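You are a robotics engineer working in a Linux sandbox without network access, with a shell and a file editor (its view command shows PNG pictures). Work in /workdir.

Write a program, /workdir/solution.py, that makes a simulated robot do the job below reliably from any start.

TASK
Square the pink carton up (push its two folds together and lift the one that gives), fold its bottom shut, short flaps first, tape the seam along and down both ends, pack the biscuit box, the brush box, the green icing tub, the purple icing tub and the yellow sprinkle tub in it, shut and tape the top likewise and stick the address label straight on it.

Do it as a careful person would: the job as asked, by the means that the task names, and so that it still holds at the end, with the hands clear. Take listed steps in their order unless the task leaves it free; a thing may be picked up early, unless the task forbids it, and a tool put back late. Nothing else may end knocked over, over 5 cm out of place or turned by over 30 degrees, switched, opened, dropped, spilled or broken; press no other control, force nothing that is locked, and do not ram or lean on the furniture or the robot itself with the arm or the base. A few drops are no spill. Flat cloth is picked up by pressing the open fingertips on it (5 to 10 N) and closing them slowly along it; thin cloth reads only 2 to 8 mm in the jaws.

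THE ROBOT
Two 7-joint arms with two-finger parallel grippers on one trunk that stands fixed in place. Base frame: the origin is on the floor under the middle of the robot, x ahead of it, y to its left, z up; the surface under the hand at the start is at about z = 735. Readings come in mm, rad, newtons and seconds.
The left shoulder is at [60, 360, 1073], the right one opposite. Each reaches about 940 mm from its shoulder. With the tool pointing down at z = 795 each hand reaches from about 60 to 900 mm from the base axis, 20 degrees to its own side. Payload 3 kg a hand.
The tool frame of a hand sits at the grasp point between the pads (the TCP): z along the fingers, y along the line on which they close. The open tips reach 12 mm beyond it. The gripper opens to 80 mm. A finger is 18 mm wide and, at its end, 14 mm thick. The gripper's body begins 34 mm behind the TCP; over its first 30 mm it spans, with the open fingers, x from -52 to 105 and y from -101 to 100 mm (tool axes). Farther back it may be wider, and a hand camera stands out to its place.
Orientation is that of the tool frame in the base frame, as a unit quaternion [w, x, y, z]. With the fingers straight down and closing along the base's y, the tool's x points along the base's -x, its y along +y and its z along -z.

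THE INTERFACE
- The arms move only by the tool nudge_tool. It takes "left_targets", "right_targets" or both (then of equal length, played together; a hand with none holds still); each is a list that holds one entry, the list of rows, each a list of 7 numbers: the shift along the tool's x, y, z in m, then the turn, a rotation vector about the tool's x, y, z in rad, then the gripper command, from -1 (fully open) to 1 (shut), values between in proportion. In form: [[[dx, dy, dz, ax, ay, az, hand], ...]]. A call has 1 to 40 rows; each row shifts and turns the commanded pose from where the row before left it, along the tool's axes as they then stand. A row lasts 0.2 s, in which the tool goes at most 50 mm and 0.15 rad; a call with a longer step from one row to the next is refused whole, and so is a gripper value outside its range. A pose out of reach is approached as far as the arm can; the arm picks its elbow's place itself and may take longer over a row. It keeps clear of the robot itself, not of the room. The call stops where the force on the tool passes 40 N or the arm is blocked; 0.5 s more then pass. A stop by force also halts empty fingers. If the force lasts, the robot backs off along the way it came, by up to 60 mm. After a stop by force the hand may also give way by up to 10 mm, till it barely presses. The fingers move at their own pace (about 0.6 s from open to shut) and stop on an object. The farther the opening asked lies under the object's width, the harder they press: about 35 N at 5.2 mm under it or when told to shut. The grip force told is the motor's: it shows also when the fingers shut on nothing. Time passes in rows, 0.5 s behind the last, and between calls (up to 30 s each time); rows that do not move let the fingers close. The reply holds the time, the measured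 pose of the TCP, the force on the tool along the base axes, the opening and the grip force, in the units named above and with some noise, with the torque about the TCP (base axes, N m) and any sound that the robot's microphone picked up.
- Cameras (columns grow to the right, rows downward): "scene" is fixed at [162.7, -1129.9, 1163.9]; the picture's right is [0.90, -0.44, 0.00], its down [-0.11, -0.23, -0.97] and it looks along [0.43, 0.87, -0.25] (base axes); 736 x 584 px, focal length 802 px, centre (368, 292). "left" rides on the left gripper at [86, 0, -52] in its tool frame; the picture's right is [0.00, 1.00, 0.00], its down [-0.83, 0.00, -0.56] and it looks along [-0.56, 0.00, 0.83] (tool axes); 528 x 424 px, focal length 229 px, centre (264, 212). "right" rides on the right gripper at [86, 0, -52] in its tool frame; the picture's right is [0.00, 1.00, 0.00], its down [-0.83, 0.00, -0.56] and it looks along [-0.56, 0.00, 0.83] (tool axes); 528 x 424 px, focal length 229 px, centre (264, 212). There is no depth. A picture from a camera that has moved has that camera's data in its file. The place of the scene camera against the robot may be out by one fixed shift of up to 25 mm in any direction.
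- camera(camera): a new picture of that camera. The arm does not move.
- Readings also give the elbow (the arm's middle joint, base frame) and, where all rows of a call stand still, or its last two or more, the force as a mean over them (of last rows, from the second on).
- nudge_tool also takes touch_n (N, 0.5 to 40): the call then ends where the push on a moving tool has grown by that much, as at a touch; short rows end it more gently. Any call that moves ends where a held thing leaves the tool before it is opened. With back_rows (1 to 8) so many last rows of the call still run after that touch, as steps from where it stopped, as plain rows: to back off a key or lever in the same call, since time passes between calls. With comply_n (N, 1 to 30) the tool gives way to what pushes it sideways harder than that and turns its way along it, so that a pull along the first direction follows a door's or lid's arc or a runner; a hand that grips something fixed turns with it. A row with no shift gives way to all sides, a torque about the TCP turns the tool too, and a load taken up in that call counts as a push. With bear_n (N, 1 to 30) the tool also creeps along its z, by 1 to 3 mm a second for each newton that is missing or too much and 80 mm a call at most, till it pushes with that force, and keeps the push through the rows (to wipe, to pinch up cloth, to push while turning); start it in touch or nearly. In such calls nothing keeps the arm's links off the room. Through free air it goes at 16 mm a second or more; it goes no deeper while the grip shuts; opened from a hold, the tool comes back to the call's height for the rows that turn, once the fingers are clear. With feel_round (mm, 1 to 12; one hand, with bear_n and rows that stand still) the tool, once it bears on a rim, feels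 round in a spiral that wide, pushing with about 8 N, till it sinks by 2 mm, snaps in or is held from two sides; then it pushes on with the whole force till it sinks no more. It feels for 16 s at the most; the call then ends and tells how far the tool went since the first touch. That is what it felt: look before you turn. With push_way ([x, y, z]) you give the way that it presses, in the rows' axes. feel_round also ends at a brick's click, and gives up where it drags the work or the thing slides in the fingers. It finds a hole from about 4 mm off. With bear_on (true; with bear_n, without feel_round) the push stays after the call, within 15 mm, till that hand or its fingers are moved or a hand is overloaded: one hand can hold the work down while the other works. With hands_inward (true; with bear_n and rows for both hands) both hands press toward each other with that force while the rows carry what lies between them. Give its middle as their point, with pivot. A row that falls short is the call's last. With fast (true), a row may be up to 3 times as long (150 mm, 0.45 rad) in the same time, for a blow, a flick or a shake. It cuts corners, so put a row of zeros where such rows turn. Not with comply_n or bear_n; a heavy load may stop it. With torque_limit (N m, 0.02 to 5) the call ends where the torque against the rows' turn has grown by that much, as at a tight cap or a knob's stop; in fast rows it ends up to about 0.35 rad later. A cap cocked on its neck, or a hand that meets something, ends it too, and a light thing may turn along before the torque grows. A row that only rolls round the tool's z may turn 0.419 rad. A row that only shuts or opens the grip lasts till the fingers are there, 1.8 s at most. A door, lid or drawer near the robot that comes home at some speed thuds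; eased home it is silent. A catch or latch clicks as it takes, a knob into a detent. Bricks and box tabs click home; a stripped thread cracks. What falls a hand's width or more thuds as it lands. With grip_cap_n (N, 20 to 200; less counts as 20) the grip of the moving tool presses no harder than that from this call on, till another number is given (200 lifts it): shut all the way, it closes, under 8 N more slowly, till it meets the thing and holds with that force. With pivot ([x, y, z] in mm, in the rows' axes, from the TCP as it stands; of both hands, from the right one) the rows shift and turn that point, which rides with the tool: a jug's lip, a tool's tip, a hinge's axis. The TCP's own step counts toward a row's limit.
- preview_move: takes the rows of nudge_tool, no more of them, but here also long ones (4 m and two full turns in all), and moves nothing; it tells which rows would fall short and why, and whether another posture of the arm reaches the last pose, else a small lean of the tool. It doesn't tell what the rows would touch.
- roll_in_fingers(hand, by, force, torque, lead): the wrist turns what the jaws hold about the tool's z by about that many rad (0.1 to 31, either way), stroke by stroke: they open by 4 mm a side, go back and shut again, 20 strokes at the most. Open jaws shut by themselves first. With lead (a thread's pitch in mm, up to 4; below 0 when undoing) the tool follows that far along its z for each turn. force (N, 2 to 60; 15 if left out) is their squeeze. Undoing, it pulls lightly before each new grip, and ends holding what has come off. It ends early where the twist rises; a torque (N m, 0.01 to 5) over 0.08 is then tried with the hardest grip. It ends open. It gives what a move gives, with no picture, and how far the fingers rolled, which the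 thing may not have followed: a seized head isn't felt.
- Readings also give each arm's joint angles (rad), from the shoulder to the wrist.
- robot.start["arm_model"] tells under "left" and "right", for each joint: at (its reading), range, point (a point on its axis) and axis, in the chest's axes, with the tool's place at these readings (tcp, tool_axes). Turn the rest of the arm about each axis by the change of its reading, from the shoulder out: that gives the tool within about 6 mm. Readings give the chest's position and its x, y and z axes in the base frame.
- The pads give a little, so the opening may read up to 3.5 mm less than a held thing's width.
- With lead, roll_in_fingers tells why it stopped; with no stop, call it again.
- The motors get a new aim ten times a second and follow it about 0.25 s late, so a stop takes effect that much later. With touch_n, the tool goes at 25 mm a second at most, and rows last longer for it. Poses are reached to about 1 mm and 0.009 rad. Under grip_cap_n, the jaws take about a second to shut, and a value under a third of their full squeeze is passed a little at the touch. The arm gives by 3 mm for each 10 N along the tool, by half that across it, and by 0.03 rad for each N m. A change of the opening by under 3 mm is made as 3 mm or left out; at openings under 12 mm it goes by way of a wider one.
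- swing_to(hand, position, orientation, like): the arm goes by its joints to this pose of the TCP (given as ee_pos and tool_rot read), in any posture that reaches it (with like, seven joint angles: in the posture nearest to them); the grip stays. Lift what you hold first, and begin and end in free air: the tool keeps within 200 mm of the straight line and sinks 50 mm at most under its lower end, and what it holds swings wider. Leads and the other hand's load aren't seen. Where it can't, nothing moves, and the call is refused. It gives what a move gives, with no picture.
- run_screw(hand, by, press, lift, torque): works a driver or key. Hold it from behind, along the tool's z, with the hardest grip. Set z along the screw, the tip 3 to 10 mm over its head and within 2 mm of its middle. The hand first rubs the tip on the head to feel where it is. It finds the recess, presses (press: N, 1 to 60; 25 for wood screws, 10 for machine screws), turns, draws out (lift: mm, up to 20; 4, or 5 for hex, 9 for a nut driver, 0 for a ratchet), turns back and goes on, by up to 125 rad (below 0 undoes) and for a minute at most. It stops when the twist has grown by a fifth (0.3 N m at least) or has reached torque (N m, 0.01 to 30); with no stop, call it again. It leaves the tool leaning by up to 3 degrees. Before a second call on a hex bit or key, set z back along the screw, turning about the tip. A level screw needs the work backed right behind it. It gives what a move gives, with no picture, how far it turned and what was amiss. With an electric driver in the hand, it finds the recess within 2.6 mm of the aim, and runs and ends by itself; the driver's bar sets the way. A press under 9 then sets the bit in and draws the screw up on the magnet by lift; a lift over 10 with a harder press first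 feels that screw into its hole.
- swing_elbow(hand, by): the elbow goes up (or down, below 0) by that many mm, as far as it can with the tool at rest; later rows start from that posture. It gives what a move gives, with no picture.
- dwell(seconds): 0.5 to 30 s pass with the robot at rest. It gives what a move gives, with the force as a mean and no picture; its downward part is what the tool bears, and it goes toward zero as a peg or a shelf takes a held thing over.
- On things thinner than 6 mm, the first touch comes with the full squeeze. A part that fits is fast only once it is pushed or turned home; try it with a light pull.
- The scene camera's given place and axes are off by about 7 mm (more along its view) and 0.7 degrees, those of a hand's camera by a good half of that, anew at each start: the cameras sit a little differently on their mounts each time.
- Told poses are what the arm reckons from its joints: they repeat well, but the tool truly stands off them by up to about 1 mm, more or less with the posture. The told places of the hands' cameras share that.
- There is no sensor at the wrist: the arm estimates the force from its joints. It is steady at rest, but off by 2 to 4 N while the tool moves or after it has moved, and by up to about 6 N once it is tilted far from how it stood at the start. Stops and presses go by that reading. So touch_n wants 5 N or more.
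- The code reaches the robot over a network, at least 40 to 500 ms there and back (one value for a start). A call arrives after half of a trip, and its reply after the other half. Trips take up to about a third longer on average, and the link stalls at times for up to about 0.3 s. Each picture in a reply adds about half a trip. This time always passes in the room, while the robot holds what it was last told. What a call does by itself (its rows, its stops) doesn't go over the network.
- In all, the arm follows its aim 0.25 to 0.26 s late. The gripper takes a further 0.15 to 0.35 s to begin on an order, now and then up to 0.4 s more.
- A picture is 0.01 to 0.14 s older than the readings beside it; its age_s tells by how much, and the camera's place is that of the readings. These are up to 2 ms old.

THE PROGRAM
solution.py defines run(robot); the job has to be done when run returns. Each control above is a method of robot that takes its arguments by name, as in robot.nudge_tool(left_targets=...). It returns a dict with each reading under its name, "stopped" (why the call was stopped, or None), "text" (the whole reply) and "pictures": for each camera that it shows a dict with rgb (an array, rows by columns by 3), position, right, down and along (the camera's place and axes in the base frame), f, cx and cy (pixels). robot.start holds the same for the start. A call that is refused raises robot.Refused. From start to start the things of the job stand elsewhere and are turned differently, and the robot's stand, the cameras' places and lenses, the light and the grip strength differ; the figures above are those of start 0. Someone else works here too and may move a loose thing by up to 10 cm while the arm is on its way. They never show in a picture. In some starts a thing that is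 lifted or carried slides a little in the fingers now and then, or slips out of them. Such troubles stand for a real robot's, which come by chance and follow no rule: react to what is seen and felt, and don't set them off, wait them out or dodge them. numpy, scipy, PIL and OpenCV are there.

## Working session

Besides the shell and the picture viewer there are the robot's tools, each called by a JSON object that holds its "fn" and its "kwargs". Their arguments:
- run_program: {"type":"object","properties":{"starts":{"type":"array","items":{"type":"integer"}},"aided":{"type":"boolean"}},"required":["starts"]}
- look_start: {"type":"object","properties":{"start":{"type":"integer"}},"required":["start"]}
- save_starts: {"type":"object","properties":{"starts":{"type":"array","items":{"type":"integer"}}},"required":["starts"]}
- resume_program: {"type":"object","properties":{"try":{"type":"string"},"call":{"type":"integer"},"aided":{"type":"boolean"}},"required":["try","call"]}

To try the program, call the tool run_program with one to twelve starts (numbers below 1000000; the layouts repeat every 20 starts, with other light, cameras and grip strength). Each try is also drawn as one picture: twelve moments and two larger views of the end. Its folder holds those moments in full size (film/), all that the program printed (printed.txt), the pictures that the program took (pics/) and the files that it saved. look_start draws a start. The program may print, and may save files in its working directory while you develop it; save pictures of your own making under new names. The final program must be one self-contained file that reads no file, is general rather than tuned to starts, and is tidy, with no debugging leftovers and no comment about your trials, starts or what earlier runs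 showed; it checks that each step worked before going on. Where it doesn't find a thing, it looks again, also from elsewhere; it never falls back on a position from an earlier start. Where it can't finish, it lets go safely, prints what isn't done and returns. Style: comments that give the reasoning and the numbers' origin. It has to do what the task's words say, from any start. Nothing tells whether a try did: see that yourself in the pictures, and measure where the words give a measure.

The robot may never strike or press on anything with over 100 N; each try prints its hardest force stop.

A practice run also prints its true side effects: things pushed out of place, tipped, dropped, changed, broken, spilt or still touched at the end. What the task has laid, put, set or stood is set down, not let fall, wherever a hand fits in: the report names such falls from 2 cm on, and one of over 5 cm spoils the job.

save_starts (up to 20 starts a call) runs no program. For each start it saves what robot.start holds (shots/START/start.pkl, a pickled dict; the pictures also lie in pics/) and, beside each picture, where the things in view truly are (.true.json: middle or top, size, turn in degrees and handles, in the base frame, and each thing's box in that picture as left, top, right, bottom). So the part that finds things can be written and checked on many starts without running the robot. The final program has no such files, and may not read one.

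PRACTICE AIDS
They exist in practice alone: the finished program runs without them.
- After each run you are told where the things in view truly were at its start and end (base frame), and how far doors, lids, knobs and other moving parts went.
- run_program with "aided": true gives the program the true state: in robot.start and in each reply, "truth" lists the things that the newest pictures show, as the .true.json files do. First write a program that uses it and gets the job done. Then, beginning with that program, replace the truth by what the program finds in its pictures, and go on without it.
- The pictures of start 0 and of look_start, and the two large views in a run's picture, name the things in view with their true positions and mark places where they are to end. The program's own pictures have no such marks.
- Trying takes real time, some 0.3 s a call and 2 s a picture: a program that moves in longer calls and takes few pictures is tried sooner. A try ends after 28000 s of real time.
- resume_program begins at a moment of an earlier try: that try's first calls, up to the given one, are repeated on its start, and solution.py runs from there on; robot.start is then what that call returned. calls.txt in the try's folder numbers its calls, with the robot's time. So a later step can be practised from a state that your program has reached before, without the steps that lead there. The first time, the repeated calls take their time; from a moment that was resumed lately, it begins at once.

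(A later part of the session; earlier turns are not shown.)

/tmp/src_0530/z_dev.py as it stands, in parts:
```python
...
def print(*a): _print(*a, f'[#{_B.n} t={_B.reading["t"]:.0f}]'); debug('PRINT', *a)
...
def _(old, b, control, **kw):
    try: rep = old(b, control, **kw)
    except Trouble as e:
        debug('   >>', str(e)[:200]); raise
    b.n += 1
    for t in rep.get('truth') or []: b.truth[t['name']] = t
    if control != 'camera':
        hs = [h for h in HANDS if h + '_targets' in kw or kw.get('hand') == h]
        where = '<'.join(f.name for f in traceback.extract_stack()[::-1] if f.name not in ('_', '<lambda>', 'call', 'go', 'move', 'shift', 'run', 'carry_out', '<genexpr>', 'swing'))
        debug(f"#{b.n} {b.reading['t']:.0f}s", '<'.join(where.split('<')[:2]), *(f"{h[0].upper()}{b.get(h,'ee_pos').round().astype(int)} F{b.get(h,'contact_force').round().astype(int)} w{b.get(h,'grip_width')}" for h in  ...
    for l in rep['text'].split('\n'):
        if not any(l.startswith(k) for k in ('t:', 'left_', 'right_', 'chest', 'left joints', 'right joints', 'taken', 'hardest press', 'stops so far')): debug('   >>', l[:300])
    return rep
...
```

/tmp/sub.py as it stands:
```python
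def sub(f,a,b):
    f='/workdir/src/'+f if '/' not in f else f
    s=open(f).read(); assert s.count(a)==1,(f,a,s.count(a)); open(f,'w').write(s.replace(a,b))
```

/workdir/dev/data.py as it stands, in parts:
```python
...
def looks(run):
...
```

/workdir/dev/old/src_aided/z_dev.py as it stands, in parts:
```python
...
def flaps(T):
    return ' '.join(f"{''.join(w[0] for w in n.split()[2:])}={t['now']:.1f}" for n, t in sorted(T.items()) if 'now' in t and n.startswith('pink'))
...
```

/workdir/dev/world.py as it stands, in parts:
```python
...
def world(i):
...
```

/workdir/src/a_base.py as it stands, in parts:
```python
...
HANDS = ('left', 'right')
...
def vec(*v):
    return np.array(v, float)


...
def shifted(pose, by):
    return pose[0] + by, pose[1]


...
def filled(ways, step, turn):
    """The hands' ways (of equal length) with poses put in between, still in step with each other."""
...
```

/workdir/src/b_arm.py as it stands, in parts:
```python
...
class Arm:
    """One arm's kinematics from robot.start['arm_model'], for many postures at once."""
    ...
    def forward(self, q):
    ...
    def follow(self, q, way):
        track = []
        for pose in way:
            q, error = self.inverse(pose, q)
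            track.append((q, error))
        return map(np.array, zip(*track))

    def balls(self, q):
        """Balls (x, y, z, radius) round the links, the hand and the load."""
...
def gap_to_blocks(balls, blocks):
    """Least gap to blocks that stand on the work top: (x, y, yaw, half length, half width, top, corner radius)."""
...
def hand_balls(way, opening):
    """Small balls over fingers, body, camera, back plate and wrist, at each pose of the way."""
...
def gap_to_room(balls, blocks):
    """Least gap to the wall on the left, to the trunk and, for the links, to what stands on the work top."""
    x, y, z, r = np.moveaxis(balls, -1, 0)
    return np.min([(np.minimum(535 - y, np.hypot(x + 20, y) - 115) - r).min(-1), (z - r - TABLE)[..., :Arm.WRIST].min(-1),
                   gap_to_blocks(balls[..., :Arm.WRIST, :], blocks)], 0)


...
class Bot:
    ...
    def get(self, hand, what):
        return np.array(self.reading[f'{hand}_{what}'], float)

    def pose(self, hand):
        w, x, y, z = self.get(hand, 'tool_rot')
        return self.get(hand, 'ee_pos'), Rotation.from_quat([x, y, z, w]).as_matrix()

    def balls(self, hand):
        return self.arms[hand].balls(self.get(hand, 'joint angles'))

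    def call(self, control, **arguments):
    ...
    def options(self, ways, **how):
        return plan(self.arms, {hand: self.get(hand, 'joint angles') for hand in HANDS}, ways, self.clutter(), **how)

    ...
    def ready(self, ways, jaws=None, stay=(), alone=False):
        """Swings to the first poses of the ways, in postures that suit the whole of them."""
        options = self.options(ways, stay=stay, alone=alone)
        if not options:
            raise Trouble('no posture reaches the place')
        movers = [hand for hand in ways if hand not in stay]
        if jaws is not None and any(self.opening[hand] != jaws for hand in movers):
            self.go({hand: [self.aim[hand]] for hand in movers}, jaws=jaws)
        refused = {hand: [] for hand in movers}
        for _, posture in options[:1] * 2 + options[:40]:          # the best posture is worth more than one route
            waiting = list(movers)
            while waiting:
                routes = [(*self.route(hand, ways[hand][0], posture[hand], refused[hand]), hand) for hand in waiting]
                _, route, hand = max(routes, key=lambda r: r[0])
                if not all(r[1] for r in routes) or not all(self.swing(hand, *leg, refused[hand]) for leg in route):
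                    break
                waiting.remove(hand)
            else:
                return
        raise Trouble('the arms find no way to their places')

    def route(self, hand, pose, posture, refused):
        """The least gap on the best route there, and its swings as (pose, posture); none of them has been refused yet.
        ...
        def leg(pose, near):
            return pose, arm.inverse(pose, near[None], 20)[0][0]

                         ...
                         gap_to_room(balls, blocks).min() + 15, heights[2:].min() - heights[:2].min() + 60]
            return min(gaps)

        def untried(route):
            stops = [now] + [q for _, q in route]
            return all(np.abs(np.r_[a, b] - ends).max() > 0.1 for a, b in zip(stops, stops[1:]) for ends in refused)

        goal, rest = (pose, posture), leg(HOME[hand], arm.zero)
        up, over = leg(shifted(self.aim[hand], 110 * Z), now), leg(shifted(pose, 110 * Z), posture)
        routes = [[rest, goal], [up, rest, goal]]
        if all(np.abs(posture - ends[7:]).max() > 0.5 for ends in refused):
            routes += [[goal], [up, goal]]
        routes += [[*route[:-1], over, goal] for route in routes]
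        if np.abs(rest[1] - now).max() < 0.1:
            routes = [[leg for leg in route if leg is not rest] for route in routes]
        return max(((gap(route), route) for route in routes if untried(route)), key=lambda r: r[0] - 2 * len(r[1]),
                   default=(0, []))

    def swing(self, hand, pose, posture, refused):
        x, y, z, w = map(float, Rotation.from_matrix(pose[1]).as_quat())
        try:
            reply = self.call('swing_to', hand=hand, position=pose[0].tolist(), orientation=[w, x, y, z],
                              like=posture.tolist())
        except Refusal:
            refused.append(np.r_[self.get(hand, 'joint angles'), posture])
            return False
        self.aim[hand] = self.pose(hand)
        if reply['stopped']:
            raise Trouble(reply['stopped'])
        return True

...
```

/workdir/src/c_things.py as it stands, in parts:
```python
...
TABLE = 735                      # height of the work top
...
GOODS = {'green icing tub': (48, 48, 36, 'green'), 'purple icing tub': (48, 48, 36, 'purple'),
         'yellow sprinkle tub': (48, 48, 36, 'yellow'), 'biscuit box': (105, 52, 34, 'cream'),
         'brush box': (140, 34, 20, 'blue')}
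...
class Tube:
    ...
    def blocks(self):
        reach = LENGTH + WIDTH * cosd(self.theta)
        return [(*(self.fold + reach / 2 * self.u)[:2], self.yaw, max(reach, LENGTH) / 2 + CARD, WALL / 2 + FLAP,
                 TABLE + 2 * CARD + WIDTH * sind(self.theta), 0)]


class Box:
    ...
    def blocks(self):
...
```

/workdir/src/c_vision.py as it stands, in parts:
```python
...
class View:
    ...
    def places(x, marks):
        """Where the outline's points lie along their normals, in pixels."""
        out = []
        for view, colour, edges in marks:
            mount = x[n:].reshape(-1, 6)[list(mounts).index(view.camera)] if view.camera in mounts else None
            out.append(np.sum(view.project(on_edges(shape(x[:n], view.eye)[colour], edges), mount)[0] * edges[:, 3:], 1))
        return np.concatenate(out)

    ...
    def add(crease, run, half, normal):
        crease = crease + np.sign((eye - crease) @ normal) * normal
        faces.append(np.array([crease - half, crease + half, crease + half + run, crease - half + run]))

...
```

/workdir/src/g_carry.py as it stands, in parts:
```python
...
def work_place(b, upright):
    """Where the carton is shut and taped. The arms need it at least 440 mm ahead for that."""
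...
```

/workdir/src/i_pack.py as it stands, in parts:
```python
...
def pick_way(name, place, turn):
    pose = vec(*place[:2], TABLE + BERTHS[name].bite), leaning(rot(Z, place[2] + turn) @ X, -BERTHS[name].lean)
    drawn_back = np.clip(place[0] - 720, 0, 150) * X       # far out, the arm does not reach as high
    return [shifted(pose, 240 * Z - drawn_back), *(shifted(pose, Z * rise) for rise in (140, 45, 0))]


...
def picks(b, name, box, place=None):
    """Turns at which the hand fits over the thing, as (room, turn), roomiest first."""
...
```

```bash
cd /workdir && cat > /tmp/e.py <<'E'
exec(open('/tmp/sub.py').read())
sub('b_arm.py', """                _, route, hand = max(routes, key=lambda r: r[0])
                if not all(r[1] for r in routes) or not all(self.swing(hand, *leg, refused[hand]) for leg in route):
                    break
""", """                gap, route, hand = max(routes, key=lambda r: r[0])
                if not all(r[1] for r in routes) or not all(self.leg(hand, *leg, gap, refused[hand]) for leg in route):
                    break
""")
sub('b_arm.py', """    def swing(self, hand, pose, posture, refused):
        x, y, z, w = map(float, Rotation.from_matrix(pose[1]).as_quat())
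        try:
            reply = self.call('swing_to', hand=hand, position=pose[0].tolist(), orientation=[w, x, y, z],
                              like=posture.tolist())
        except Refusal:
            refused.append(np.r_[self.get(hand, 'joint angles'), posture])
            return False
""", """    def leg(self, hand, pose, posture, gap, refused):
        \"\"\"One leg of a route. The robot does not always find a distant posture: a clear leg is then made in short swings.\"\"\"
        now = self.get(hand, 'joint angles')
        stops = np.linspace(now, posture, int(np.abs(posture - now).max() / 0.3) + 2)[1:]
        poses = [*zip(*self.arms[hand].forward(stops)[:2])][:-1] + [pose]
        if self.swing(hand, pose, posture) or gap > 10 and all(self.swing(hand, *stop) for stop in zip(poses, stops)):
            return True
        refused.append(np.r_[now, posture])
        return False

    def swing(self, hand, pose, posture):
        x, y, z, w = map(float, Rotation.from_matrix(pose[1]).as_quat())
        try:
            reply = self.call('swing_to', hand=hand, position=pose[0].tolist(), orientation=[w, x, y, z],
                              like=posture.tolist())
        except Refusal:
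            return False
""")
sub('b_arm.py', """        up, over = leg(shifted(self.aim[hand], 110 * Z), now), leg(shifted(pose, 110 * Z), posture)
""", """        up = leg(shifted(self.aim[hand], np.clip(1260 - self.aim[hand][0][2], 0, 110) * Z), now)
        over = leg(shifted(pose, 110 * Z), posture)
""")
sub('b_arm.py', """    return np.min([(np.minimum(535 - y, np.hypot(x + 20, y) - 115) - r).min(-1), (z - r - TABLE)[..., :Arm.WRIST].min(-1),
                   gap_to_blocks(balls[..., :Arm.WRIST, :], blocks)], 0)""",
"""    links = (np.minimum(510 - y, z - TABLE) - r)[..., :Arm.WRIST]      # they stray from the plan by up to 25 mm
    return np.min([(np.minimum(535 - y, np.hypot(x + 20, y) - 115) - r).min(-1), links.min(-1),
                   gap_to_blocks(balls[..., :Arm.WRIST, :], blocks)], 0)""")
E
python3 /tmp/e.py; sed -i "s/'<genexpr>', 'swing')/'<genexpr>', 'swing', 'leg')/" src/z_dev.py; cat src/i_pack.py; dev/tr.sh 078_start132 8 0 200 | head -30
```

```text
# ---------------------------------------------------------------- packing

# The short flaps are bent far into the carton to make them stay, which leaves the goods only the middle 60 mm
# of its length: three tubs on the floor, the biscuit box across them and the brush box on top. The hand is
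# nearly as long as the opening, so it dips in tilted and leans its camera clear of the rim.
# `bite` is the TCP's height as a thing is taken and `depth` as it is let go, both above the work top: taken by its
# top, a thing hangs as deep into the carton as can be.
Berth = namedtuple('Berth', 'along across bite depth tilt lean')
BERTHS = dict(zip(GOODS, (Berth(-18, 36, 37, 61, 14, 20), Berth(-18, -36, 37, 61, 14, 20), Berth(18, 0, 37, 61, 14, 14),
                          Berth(0, 0, 32, 75, 0, 14), Berth(0, 0, 15, 93, 0, 0))))


def pick_way(name, place, turn):
    pose = vec(*place[:2], TABLE + BERTHS[name].bite), leaning(rot(Z, place[2] + turn) @ X, -BERTHS[name].lean)
    drawn_back = np.clip(place[0] - 720, 0, 150) * X       # far out, the arm does not reach as high
    return [shifted(pose, 240 * Z - drawn_back), *(shifted(pose, Z * rise) for rise in (140, 45, 0))]


def stow_way(name, box, side):
    berth = BERTHS[name]
    R = rot(np.cross(box.s * (np.sign(berth.along) or 1), Z), berth.tilt) @ leaning(box.f * side, -berth.lean)
    return [(box.foot(up) + berth.along * box.s + berth.across * box.f, R) for up in (265, 165, berth.depth)]


def stow_side(b, name, hand):
    """To which side of the carton the hand's camera is best turned, as (score, side)."""
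    sides = [np.sign(BERTHS[name].across)] if BERTHS[name].across else (-1, 1)
    return max((b.score({hand: stow_way(name, b.box, side)}, alone=True), side) for side in sides)


def picks(b, name, box, place=None):
    """Turns at which the hand fits over the thing, as (room, turn), roomiest first."""
    length, width, _, _ = GOODS[name]
    place, blocks = b.places[name] if place is None else place, b.clutter(name)
    if box:                                                # with its splayed flaps
        blocks += [(*box.rim[:2], box.yaw, along, across, box.rim[2] + 35, 0) for along, across in ((END + 72, 78), (END, 78 + 72))]
    return sorted(((min(gap_to_blocks(hand_balls(pick_way(name, place, turn)[3:], width + 18), blocks), 15), turn)
                   for turn in range(0, 360, 15 if length == width else 180)), reverse=True)


def draw_out(b, name):
    """Slides a box clear where something tall beside it leaves no room for the hand's body.

    For that the fingers stand in line with the box, so that the body is no wider than it.
    """
    length, width, height, _ = GOODS[name]
    blocks = b.clutter(name) + b.blocks['carton']

    def way_for(place, turn):
        pose = vec(*place[:2], TABLE + height + TIP), rot(Z, place[2] + turn) @ DOWN
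        return [shifted(pose, Z * rise) for rise in (220, 0)]

    def merit(move, turn):
        here, there = b.places[name], b.places[name] + move
        room = min(gap_to_blocks(hand_balls(way_for(here, turn)[1:] + way_for(there, turn)[1:], 60), blocks),
                   gap_to_blocks(outline(cuboid(there, length, width, 9, 9)[[0, 2, 6, 4]]), blocks))
        return (min(room, 8) + picks(b, name, None, there)[0][0] + picks(b, name, b.box, there)[0][0] / 4
                - np.linalg.norm(move) / 12)

    moves = [vec(dx, dy, 0) for dx in range(-60, 21, 20) for dy in range(-60, 61, 20)]
    move, turn = max(((move, turn) for move in moves for turn in (90, -90)), key=lambda choice: merit(*choice))
    hand = max(HANDS, key=lambda hand: b.score({hand: way_for(b.places[name], turn)}, alone=True))
    b.park(other(hand))
    b.ready({hand: way_for(b.places[name], turn)}, 60)
    start = close_in(b, hand, name, lambda place: way_for(place, turn))[1]
    b.drag(hand, start, shifted(start, move))
    note(b, name, b.places[name] + move)
    if not find(b, name, look(b, hand)):
        raise Trouble(f'the {name} is not seen')


def make_way(b):
    """Slides the carton away from the next of the goods where the hand does not fit between."""
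    waiting = [name for name in GOODS if name not in b.packed]

    def merit(box):
        passed = [Box(x, y, 90, True) for x, y in ((box.rim[0], b.box.rim[1]), box.rim[:2])]
        if min(gap_to_blocks(footprint(at), b.clutter()) for at in passed) < 8:
            return -np.inf
        rooms = [min(picks(b, name, box)[0][0], 10) for name in waiting]
        return 2 * rooms[0] + sum(rooms) - np.abs(box.rim - b.box.rim).sum() / 25

    if picks(b, waiting[0], b.box)[0][0] < 8:
        x, y, _ = b.box.rim
        xs = [x, *np.arange(x - 25, max(b.edge + 70, 320), -25)]
        shove(b, max((Box(x, y + dy, 90, True) for x in xs for dy in range(-100, 101, 25)), key=merit))


def fetch(b, name):
    length, width, height, _ = GOODS[name]
    for _ in range(3):
        if length > width and picks(b, name, None)[0][0] < 5:
            draw_out(b, name)
    make_way(b)
    choices, turns = [], picks(b, name, b.box)
    for hand in HANDS:
        stowing = stow_side(b, name, hand)[0]
        for room, turn in turns:
            way = pick_way(name, b.places[name], turn)
            if room >= min(turns[0][0] - 3, 8) and (options := b.options({hand: way}, alone=True)):
                swing = np.abs(options[0][1][hand] - b.get(hand, 'joint angles')).max()
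                # The leaflet leans back right behind the goods, so the hand should reach little past them.
                past = (hand_balls(way[3:], width + 18) - np.r_[way[3][0], 0]) @ vec(1, 0, -0.5, 1)
                choices.append((min(options[0][0], stowing, 0.3) + room / 30 - swing / 50 - past.max() / 250, hand, turn))
    if not choices:
        raise Trouble(f'the {name} is out of reach')
    _, hand, turn = max(choices)
    b.park(other(hand))
    b.ready({hand: pick_way(name, b.places[name], turn)}, width + 18)
    way = close_in(b, hand, name, lambda place: pick_way(name, place, turn))
    b.move(hand, way[2])
    if b.move(hand, way[3], step=5, touch_n=8) and b.aim[hand][0][2] > way[3][0][2] + 3:
        raise Trouble(f'the hand meets something above the {name}')
    radius = 0.65 * max(width, height)
    b.take(hand, name, width, np.array([[x * (length - width), 0, BERTHS[name].bite - height / 2, radius] for x in (-0.5, 0, 0.5)]))
    b.move(hand, way[1], way[0], step=25)


def stow(b, hand):
    name = b.held[hand].name
    width, side = GOODS[name][1], stow_side(b, name, hand)[1]
    b.check_hold(hand)
    b.ready({hand: stow_way(name, b.box, side)})
    way = stow_way(name, see_carton(b), side)
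    b.move(hand, *way[:2])
    b.check_hold(hand)
    b.move(hand, shifted(way[2], 50 * Z), step=15)
    if b.move(hand, way[2], step=5, touch_n=7) and b.aim[hand][0][2] > way[2][0][2] + 24:
        raise Trouble(f'the {name} does not go in')
    b.let_go(hand, width + 8)
    b.move(hand, way[1], step=15)
    b.move(hand, way[0])


def lies_inside(b, name, views):
    """Whether a good part of the thing's top is seen in the carton; walls and shade may hide the rest."""
    length, width, height, colour = GOODS[name]
    berth = BERTHS[name]
    level = b.box.foot(min(berth.depth - berth.bite, 6 if length == width else 99) + height)
    points = level + grid(np.arange(-96, 97, 4), np.arange(-68, 69, 4), 0) @ rot(Z, b.box.yaw).T
    return max(np.prod(view.share(colour, points)) for view in views) * 4 * 4 > 0.15 * length * width


def pack(b, name):
    if not b.held:
        # What has slipped out of the hand and is not seen on the work top may have dropped in.
        if name not in b.blocks or b.box.surrounds(b.places[name]):
            b.home()
            if lies_inside(b, name, look(b, *HANDS)):
                b.blocks.pop(name, None)
                return b.packed.append(name)
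        fetch(b, name)
    hand, = b.held
    stow(b, hand)
    if not lies_inside(b, name, look(b, hand)):
        raise Trouble(f'the {name} is not seen in the carton')
    b.packed.append(name)


def shut_top(b):
    if max(b.box.flaps.values()) < -30:
        shove(b, work_place(b, True))
    shut(b)
   #312 find yellow sprinkle tub [844.  29.   0.] 1.00/38 err [-0.6 -0.4 -0. ] 
#313 553s close_in<fetch L[844  28 912] F[-2 -1 -1] w66.2
   #314 find yellow sprinkle tub [844.  28.   1.] 0.66/25 0.66/25 err [-1.3 -0.6 -0. ] 
#315 555s close_in<fetch L[844  29 817] F[-1  1 -3] w66.2
   #316 find yellow sprinkle tub [844.  28.   1.] 0.72/33 0.72/33 err [-1.4 -0.7 -0. ] 
#317 556s fetch<pack L[844  29 817] F[-1  0 -2] w66.2
#318 557s fetch<pack L[842  29 803] F[0 2 0] w66.2
   >> left hand out of reach, approached as far as the arm can: row 4 (row 4: the arm is stretched; short by 6.0 mm and 0.0 rad)
296:PRINT While packing the yellow sprinkle tub: a pose was out of reach.
-
   #328 find yellow sprinkle tub [844.  29.   1.] 1.00/38 err [-0.8 -0.3 -0. ] 
#329 579s close_in<fetch L[845  29 913] F[0 0 0] w66.2
   #330 find yellow sprinkle tub [844.  28.   1.] 0.66/25 0.66/25 err [-1.4 -0.7 -0. ] 
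#331 581s close_in<fetch L[844  28 818] F[0 1 1] w66.2
   #332 find yellow sprinkle tub [844.  28.   1.] 0.72/33 0.70/32 err [-1.1 -0.6 -0. ] 
#333 582s fetch<pack L[843  28 817] F[1 1 0] w66.2
#334 584s fetch<pack L[842  29 788] F[ 0  1 -1] w66.2
   >> left hand out of reach, approached as far as the arm can: row 7 (row 7: the arm is stretched; short by 6.0 mm and 0.0 rad)
318:PRINT While packing the yellow sprinkle tub: a pose was out of reach.
-
   #344 find yellow sprinkle tub [845.  29.   1.] 0.95/36 err [-0.4 -0.3 -0. ] 
#345 606s close_in<fetch L[844  29 912] F[ 0  2 -1] w66.2
   #346 find yellow sprinkle tub [844.  29.   1.] 0.66/25 0.66/25 err [-1.2 -0.5 -0. ] 
#347 608s close_in<fetch L[844  30 818] F[ 0  1 -2] w66.2
   #348 find yellow sprinkle tub [843.  28.   0.] 0.67/31 0.70/32 err [-1.7 -0.5 -0. ] 
#349 609s fetch<pack L[844  30 818] F[ 0  1 -2] w66.2
#350 611s fetch<pack L[842  30 798] F[-1  1 -3] w66.2
   >> left hand out of reach, approached as far as the arm can: row 5 (row 5: the arm is stretched; short by 6.0 mm and 0.0 rad)
340:PRINT While packing the yellow sprinkle tub: a pose was out of reach.
-
```

```bash
cd /workdir && cat > /tmp/a4.py <<'E'
exec(open('/workdir/dev/world.py').read())
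np.set_printoptions(precision=2)
for i in range(20):
    b=world(i); b.box=work_place(b,True); b.box.flaps.update(left=-70,right=-70,far=-70,near=-70); b.blocks['carton']=b.box.blocks()
    for name in GOODS:
        if name not in b.places: continue
        length, width, height, _ = GOODS[name]
        choices, turns = [], picks(b, name, b.box)
        for hand in HANDS:
            for room, turn in turns:
                way = pick_way(name, b.places[name], turn)
                if b.places[name][0]>700 and room >= min(turns[0][0] - 3, 8) and (options := b.options({hand: way}, alone=True)):
                    swing = np.abs(options[0][1][hand] - b.get(hand, 'joint angles')).max()
                    past = (hand_balls(way[3:], width + 18) - np.r_[way[3][0], 0]) @ vec(1, 0, -0.5, 1)
                    arm=b.arms[hand]; tr,err=arm.follow(options[0][1][hand][None],filled({hand:way},40,.15)[hand])
                    pts=arm.forward(tr[:,0])[2]; reach=np.linalg.norm(pts[:,4]-pts[:,1],axis=1)
                    choices.append((round(min(options[0][0], 0.3) + room / 30 - swing / 50 - past.max() / 250,2), hand, turn, round(options[0][0],2), round(room), round(past.max()), tr[:,0,3].min().round(2),reach.max().round()))
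        if choices:
            choices.sort(reverse=True); print(i,name[:6],b.places[name].round(),[tuple(x if isinstance(x,(str,int)) else float(x) for x in c) for c in choices[:1]+([c for c in choices if c[6]>0.9][:1] if choices[0][6]<0.9 else [])])
        del b.blocks[name]
E
python3 /tmp/a4.py; grep -h "stretched" runs/07*/log.txt | sed -E 's/row [0-9]+//g' | sort | uniq -c | sort -rn | head
```

```text
0 green  [ 752. -253.  -94.] [(0.59, 'right', 120, 0.42, 15, 36, 1.76, 576.0)]
0 biscui [786.  44. -62.] [(0.29, 'left', 0, 0.1, 15, 71, 1.08, 686.0)]
0 brush  [ 792. -124.  -71.] [(0.38, 'right', 180, 0.23, 15, 80, 1.04, 691.0)]
2 green  [ 723. -145.  170.] [(0.08, 'right', 315, 0.47, 4, 83, 1.37, 648.0)]
2 biscui [ 782.  221. -108.] [(0.47, 'left', 180, 0.42, 15, 76, 1.34, 653.0)]
2 brush  [704.  -9. -72.] [(-2.03, 'right', 0, 0.38, -59, 81, 1.31, 657.0)]
3 biscui [783. 119.  71.] [(0.46, 'left', 0, 0.29, 15, 76, 1.1, 683.0)]
3 brush  [ 743. -155. -101.] [(-0.67, 'right', 180, 0.32, -18, 82, 1.41, 642.0)]
4 green  [ 747. -213.  -69.] [(0.6, 'right', 45, 0.59, 15, 37, 1.72, 585.0)]
4 biscui [765. 119. -30.] [(0.34, 'left', 180, 0.09, 15, 57, 0.73, 713.0)]
4 brush  [ 735.  -85. -105.] [(-0.34, 'right', 0, 0.4, -9, 81, 1.35, 651.0)]
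5 green  [ 745. -205.  -90.] [(0.56, 'right', 270, 0.28, 15, 51, 1.02, 692.0)]
5 biscui [791. 118.  52.] [(0.52, 'left', 0, 0.32, 15, 62, 1.17, 676.0)]
5 brush  [781. -79. -85.] [(0.34, 'right', 180, 0.2, 15, 82, 0.99, 695.0)]
7 biscui [ 737.   85. -171.] [(0.39, 'left', 0, 0.26, 10, 45, 1.01, 693.0)]
8 biscui [813.  81. 113.] [(0.3, 'left', 180, 0.13, 15, 74, 0.96, 698.0)]
8 brush  [711.  24. -96.] [(-1.77, 'right', 0, 0.3, -51, 82, 1.14, 679.0)]
10 green  [ 715. -246.  -58.] [(0.61, 'right', 30, 0.66, 15, 35, 1.86, 553.0)]
10 biscui [721.  78. 157.] [(0.45, 'left', 0, 0.29, 11, 49, 0.94, 700.0)]
10 brush  [739. -78. -86.] [(-0.83, 'right', 180, 0.33, -23, 82, 1.29, 660.0)]
11 green  [ 801. -210.  -62.] [(0.5, 'right', 45, 0.46, 12, 39, 1.49, 628.0)]
11 biscui [847.  70. -22.] [(0.26, 'left', 0, 0.02, 15, 49, 0.7, 715.0)]
11 brush  [ 799.  -85. -105.] [(-1.08, 'right', 0, 0.09, -25, 81, 0.79, 710.0)]
12 yellow [845.  29.  88.] [(0.15, 'left', 255, -0.08, 15, 52, 0.39, 719.0)]
12 biscui [745.  45. -90.] [(-0.6, 'left', 0, 0.35, -16, 83, 1.29, 660.0)]
12 brush  [ 736. -158.  -98.] [(-0.79, 'right', 180, 0.37, -22, 82, 1.45, 635.0)]
13 biscui [769.  68.  90.] [(0.43, 'left', 180, 0.33, 15, 83, 1.19, 673.0)]
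13 brush  [ 716.  -93. -103.] [(-0.31, 'right', 0, 0.46, -8, 82, 1.46, 633.0)]
15 biscui [791. 139. -87.] [(-0.34, 'left', 180, 0.19, -5, 84, 0.92, 701.0)]
16 biscui [702. 145.  80.] [(0.35, 'left', 180, 0.54, 13, 86, 1.64, 600.0)]
17 green  [ 792. -231.  -81.] [(0.53, 'right', 30, 0.46, 15, 58, 1.43, 639.0)]
17 biscui [ 807.   80. -101.] [(0.22, 'left', 0, 0.09, 15, 86, 0.77, 711.0)]
17 brush  [ 803.  -70. -102.] [(-1.09, 'right', 0, -0.06, -21, 82, 0.56, 719.0)]
18 green  [ 726. -247.   -1.] [(0.59, 'right', 345, 0.64, 15, 40, 1.86, 554.0)]
18 biscui [736. 146.  76.] [(0.46, 'left', 0, 0.48, 15, 78, 1.45, 636.0)]
18 brush  [ 713. -104.  -96.] [(0.45, 'right', 0, 0.48, 15, 82, 1.5, 626.0)]
19 green  [748. -41.  87.] [(0.61, 'right', 240, 0.41, 15, 36, 1.35, 651.0)]
19 biscui [749.  93. 101.] [(0.45, 'left', 180, 0.37, 15, 79, 1.38, 647.0)]
      6    >> left hand out of reach, approached as far as the arm can:  (: the arm is stretched; short by 6.0 mm and 0.0 rad)
      2    >> left hand out of reach, approached as far as the arm can:  (: the arm is stretched; short by 15.0 mm and 0.0 rad)
      1    >> right hand out of reach, approached as far as the arm can:  (: the arm is stretched; short by 5.0 mm and 0.0 rad)
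      1    >> right hand out of reach, approached as far as the arm can:  (: the arm is stretched; short by 4.0 mm and 0.0 rad)
      1    >> right hand out of reach, approached as far as the arm can:  (: the arm is stretched; short by 15.0 mm and 0.0 rad)
      1    >> right hand out of reach, approached as far as the arm can:  (: the arm is stretched; short by 12.0 mm and 0.0 rad)
      1    >> left hand out of reach, approached as far as the arm can:  (: the arm is stretched; short by 8.0 mm and 0.0 rad)
      1    >> left hand out of reach, approached as far as the arm can:  (: the arm is stretched; short by 13.0 mm and 0.0 rad)
```

```bash
cd /workdir && cat > /tmp/a5.py <<'E'
import glob,json,numpy as np
for run in sorted(glob.glob('/workdir/runs/0[5-7]*_start*')):
    try: Ls=[json.loads(l) for l in open(run+'/looks.jsonl')]
    except Exception: continue
    last={}
    for L in Ls:
        for n,t in L['truth'].items():
            if n.endswith(('tub','box','gun','feeder','leaflet')) and t['centre'][2]<800+100*n.endswith('leaflet'):
                c=np.array(t['centre'])
                if n in last and np.linalg.norm(c-last[n][0])>15 and n not in L.get('step','') or n in last and np.linalg.norm(c-last[n][0])>15 and L['kind'] in('survey','close_in') and np.linalg.norm(c-last[n][0])<125:
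                    if np.linalg.norm(c-last[n][0])<125: print(run[14:],L['n'],L['kind'],n,last[n][0][:2],c[:2],round(np.linalg.norm(c-last[n][0])),round(t['yaw']-last[n][1]))
                last[n]=(c,t['yaw'])
E
python3 /tmp/a5.py | tail -40
```

```text
078_start135 513 see_carton yellow sprinkle tub [438. -49.] [452. -64.] 21 1
078_start135 561 see_carton biscuit box [ 466. -100.] [439. -56.] 52 -7
078_start135 574 see_carton green icing tub [ 507. -130.] [475. -90.] 51 -7
078_start135 574 see_carton purple icing tub [ 424. -125.] [405. -88.] 42 -8
078_start135 574 see_carton yellow sprinkle tub [452. -64.] [440. -31.] 35 -8
078_start135 609 survey purple icing tub [405. -88.] [ 417. -102.] 18 0
078_start135 622 see_carton green icing tub [475. -90.] [ 487. -104.] 18 0
078_start135 622 see_carton yellow sprinkle tub [440. -31.] [452. -46.] 19 0
078_start135 659 survey purple icing tub [ 417. -103.] [ 428. -116.] 17 0
078_start135 672 see_carton green icing tub [ 487. -104.] [ 499. -118.] 18 0
078_start135 672 see_carton yellow sprinkle tub [452. -46.] [463. -60.] 18 0
078_start137 507 see_carton biscuit box [571. -57.] [571.  40.] 97 0
078_start137 507 see_carton green icing tub [607. -81.] [608.  16.] 97 -1
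078_start137 507 see_carton purple icing tub [532. -82.] [532.  15.] 97 0
078_start137 507 see_carton yellow sprinkle tub [571. -33.] [571.  64.] 97 0
078_start137 545 see_carton biscuit box [560.  47.] [575.  41.] 16 4
078_start137 545 see_carton green icing tub [596.  21.] [612.  18.] 16 3
078_start137 545 see_carton purple icing tub [520.  23.] [537.  15.] 19 4
078_start137 555 see_carton biscuit box [575.  41.] [576. -56.] 97 -1
078_start137 555 see_carton green icing tub [612.  18.] [613. -80.] 98 -1
078_start137 555 see_carton purple icing tub [537.  15.] [537. -81.] 96 -1
078_start137 555 see_carton yellow sprinkle tub [575.  65.] [576. -32.] 97 -1
078_start138 404 see_carton biscuit box [437. -78.] [452. -80.] 15 3
078_start138 433 survey red tape gun [ 564. -370.] [ 517. -420.] 69 24
078_start138 533 taped red tape gun [ 517. -420.] [ 565. -372.] 68 -24
078_start139 306 see_carton green icing tub [475. -58.] [474. -82.] 24 0
078_start139 306 see_carton purple icing tub [404. -60.] [403. -84.] 24 0
078_start141 276 close_in purple icing tub [405. 297.] [414. 200.] 97 -1
078_start141 294 see_carton green icing tub [447. -33.] [ 446. -106.] 73 0
078_start141 409 see_carton biscuit box [412. -78.] [451. -80.] 39 -358
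078_start141 409 see_carton green icing tub [ 446. -106.] [ 485. -107.] 39 1
078_start141 409 see_carton purple icing tub [ 374. -105.] [ 413. -107.] 39 1
078_start141 409 see_carton yellow sprinkle tub [412. -55.] [450. -57.] 38 2
078_start141 421 see_carton biscuit box [451. -80.] [449. -46.] 34 358
078_start141 421 see_carton green icing tub [ 485. -107.] [483. -73.] 34 -1
078_start141 421 see_carton purple icing tub [ 413. -107.] [411. -72.] 35 -1
078_start141 421 see_carton yellow sprinkle tub [450. -57.] [449. -23.] 34 -2
078_start146 24 see_carton purple icing tub [413. 226.] [500. 230.] 87 -8
078_start146 229 see_carton brush box [ 573. -107.] [ 594. -107.] 21 14
078_start146 355 see_carton green icing tub [ 389. -104.] [ 366. -100.] 23 2
```

```bash
cd /workdir && cat > /tmp/a5.py <<'E'
import glob,json,numpy as np
for run in sorted(glob.glob('/workdir/runs/0*_start*')):
    try: Ls=[json.loads(l) for l in open(run+'/looks.jsonl')]
    except Exception: continue
    last={}; inside=set()
    for L in Ls:
        st=L.get('step','')
        for n,t in L['truth'].items():
            if n.endswith(('tub','box','gun','feeder','leaflet')) and t['centre'][2]<765+120*n.endswith('leaflet')+15*n.endswith('feeder') and n not in inside:
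                c=np.array(t['centre'])
                if n in last and 25<np.linalg.norm(c-last[n][0])<115 and not (n=='brush box' and 'brush' in st): print(run[14:],L['n'],st[:14],n,last[n][0][:2],c[:2],round(np.linalg.norm(c-last[n][0])),round(t['yaw']-last[n][1]))
                last[n]=(c,t['yaw'])
        if L['kind']=='stow': inside.add(st[12:])
E
python3 /tmp/a5.py | tail -50
```

```text
078_start130 386 folding the to green icing tub [499. -76.] [545. -76.] 46 0
078_start130 386 folding the to purple icing tub [428. -81.] [473. -81.] 45 -1
078_start130 386 folding the to yellow sprinkle tub [463. -31.] [509. -31.] 46 0
078_start131 387 packing the br green icing tub [602. -68.] [597.  29.] 97 -2
078_start131 387 packing the br purple icing tub [531. -71.] [527.  29.] 100 -2
078_start131 387 packing the br yellow sprinkle tub [570. -22.] [567.  76.] 98 -2
078_start131 432 folding the to green icing tub [611.  28.] [614. -77.] 105 -2
078_start131 432 folding the to purple icing tub [541.  25.] [543. -79.] 104 -1
078_start131 432 folding the to yellow sprinkle tub [580.  73.] [583. -31.] 104 -2
078_start133 303 packing the ye green icing tub [483. -75.] [ 485. -150.] 75 -1
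078_start133 303 packing the ye purple icing tub [414. -80.] [ 415. -153.] 73 -1
078_start133 387 folding the to green icing tub [ 485. -149.] [ 512. -150.] 27 1
078_start133 387 folding the to purple icing tub [ 415. -153.] [ 442. -155.] 27 1
078_start133 387 folding the to yellow sprinkle tub [ 451. -104.] [ 477. -106.] 26 1
078_start133 399 folding the to green icing tub [ 512. -150.] [509. -98.] 52 -2
078_start133 399 folding the to purple icing tub [ 442. -155.] [ 439. -101.] 54 -2
078_start133 399 folding the to yellow sprinkle tub [ 477. -106.] [475. -53.] 53 -1
078_start134 76 squaring the c red tape gun [ 454. -386.] [ 458. -439.] 53 -9
078_start134 329 packing the gr green icing tub [ 623. -237.] [ 571. -268.] 61 3
078_start134 505 folding the to green icing tub [ 377. -138.] [ 477. -138.] 100 -1
078_start134 505 folding the to purple icing tub [ 303. -141.] [ 402. -140.] 99 0
078_start134 505 folding the to yellow sprinkle tub [337. -88.] [437. -87.] 100 -1
078_start134 517 folding the to purple icing tub [ 402. -140.] [399. -85.] 55 -2
078_start134 517 folding the to yellow sprinkle tub [437. -87.] [435. -33.] 54 -1
078_start135 399 folding the to green icing tub [466. -52.] [447. -85.] 38 10
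078_start135 399 folding the to purple icing tub [397. -37.] [377. -82.] 49 10
078_start135 399 folding the to yellow sprinkle tub [443.  12.] [414. -26.] 48 10
078_start135 466 folding the to green icing tub [447. -85.] [ 480. -103.] 38 9
078_start135 466 folding the to purple icing tub [388. -97.] [ 410. -110.] 26 8
078_start135 466 folding the to yellow sprinkle tub [414. -26.] [438. -49.] 33 8
078_start135 574 folding the to green icing tub [ 507. -130.] [475. -90.] 51 -7
078_start135 574 folding the to purple icing tub [ 424. -125.] [405. -88.] 42 -8
078_start135 574 folding the to yellow sprinkle tub [452. -64.] [440. -31.] 35 -8
078_start137 507 packing the br green icing tub [607. -81.] [608.  16.] 97 -1
078_start137 507 packing the br purple icing tub [532. -82.] [532.  15.] 97 0
078_start137 507 packing the br yellow sprinkle tub [571. -33.] [571.  64.] 97 0
078_start137 555 folding the to green icing tub [612.  18.] [613. -80.] 98 -1
078_start137 555 folding the to purple icing tub [537.  15.] [537. -81.] 96 -1
078_start137 555 folding the to yellow sprinkle tub [575.  65.] [576. -32.] 97 -1
078_start138 433 taping the top red tape gun [ 564. -370.] [ 517. -420.] 69 24
078_start138 533 taping the top red tape gun [ 517. -420.] [ 565. -372.] 68 -24
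078_start141 276 packing the pu purple icing tub [405. 297.] [414. 200.] 97 -1
078_start141 294 packing the pu green icing tub [447. -33.] [ 446. -106.] 73 0
078_start141 409 folding the to green icing tub [ 446. -106.] [ 485. -107.] 39 1
078_start141 409 folding the to purple icing tub [ 374. -105.] [ 413. -107.] 39 1
078_start141 409 folding the to yellow sprinkle tub [412. -55.] [450. -57.] 38 2
078_start141 421 folding the to green icing tub [ 485. -107.] [483. -73.] 34 -1
078_start141 421 folding the to purple icing tub [ 413. -107.] [411. -72.] 35 -1
078_start141 421 folding the to yellow sprinkle tub [450. -57.] [449. -23.] 34 -2
078_start146 24 squaring the c purple icing tub [413. 226.] [500. 230.] 87 -8
```

```bash
cd /workdir && cat > /tmp/a5.py <<'E'
import glob,json,numpy as np
for run in sorted(glob.glob('/workdir/runs/0*_start*')):
    try: Ls=[json.loads(l) for l in open(run+'/looks.jsonl')]
    except Exception: continue
    last={}; done=set()
    for L in Ls:
        st=L.get('step','')
        for n,t in L['truth'].items():
            if n.endswith(('tub','box','gun','feeder','leaflet')) and n not in done:
                c=np.array(t['centre'])
                if n in last and np.linalg.norm(c-last[n][0])>12:
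                    done.add(n)
                    if abs(c[2]-last[n][0][2])<2 and np.linalg.norm(c-last[n][0])<125 and not (n=='brush box' and 'brush' in st): print(run[14:],L['n'],st[:14],n,last[n][0][:2],c[:2],round(np.linalg.norm(c-last[n][0])),round(t['yaw']-last[n][1]))
                last[n]=(c,t['yaw'])
E
python3 /tmp/a5.py | tail -50
```

```text
066_start13 249 pack purple icing tub [544. 392.] [508. 340.] 63 2
066_start14 316 pack carton leaflet [ 769. -245.] [ 783. -245.] 14 -1
066_start8 28 stand yellow sprinkle tub [439. 226.] [440. 326.] 100 1
072_start2 49  purple icing tub [518. 286.] [527. 278.] 12 -5
074_start15 248 packing the gr green icing tub [700.  18.] [653.  90.] 86 0
074_start15 360 packing the bi biscuit box [791. 139.] [791. 121.] 18 0
074_start5 341 packing the bi biscuit box [791. 118.] [838. 152.] 58 0
074_start9 236 packing the gr green icing tub [ 659. -236.] [ 575. -243.] 84 -6
075_start104 296 packing the pu purple icing tub [537. 416.] [504. 471.] 64 -7
075_start113 172 taping the bot yellow sprinkle tub [416. 156.] [404. 177.] 24 24
075_start116 275 packing the pu purple icing tub [492. 252.] [482. 235.] 20 -2
075_start117 321 packing the pu purple icing tub [619. 227.] [615. 135.] 92 61
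076_start102 37  purple icing tub [518. 286.] [509. 377.] 91 9
076_start103 35  green icing tub [ 659. -250.] [ 656. -262.] 12 -63
076_start105 52  purple icing tub [542. 407.] [530. 303.] 105 -4
076_start105 77  biscuit box [791. 118.] [814. 105.] 26 1
076_start106 49  purple icing tub [413. 225.] [407. 210.] 16 1
076_start108 57  yellow sprinkle tub [439. 226.] [528. 255.] 94 5
078_start133 405 folding the to carton leaflet [ 876. -228.] [ 888. -229.] 12 -2
078_start134 76 squaring the c red tape gun [ 454. -386.] [ 458. -439.] 53 -9
078_start134 329 packing the gr green icing tub [ 623. -237.] [ 571. -268.] 61 3
078_start135 340 packing the bi biscuit box [791. 138.] [792. 119.] 19 0
078_start141 276 packing the pu purple icing tub [405. 297.] [414. 200.] 97 -1
078_start146 24 squaring the c purple icing tub [413. 226.] [500. 230.] 87 -8
078_start146 229 opening its to brush box [ 573. -107.] [ 594. -107.] 21 14
```

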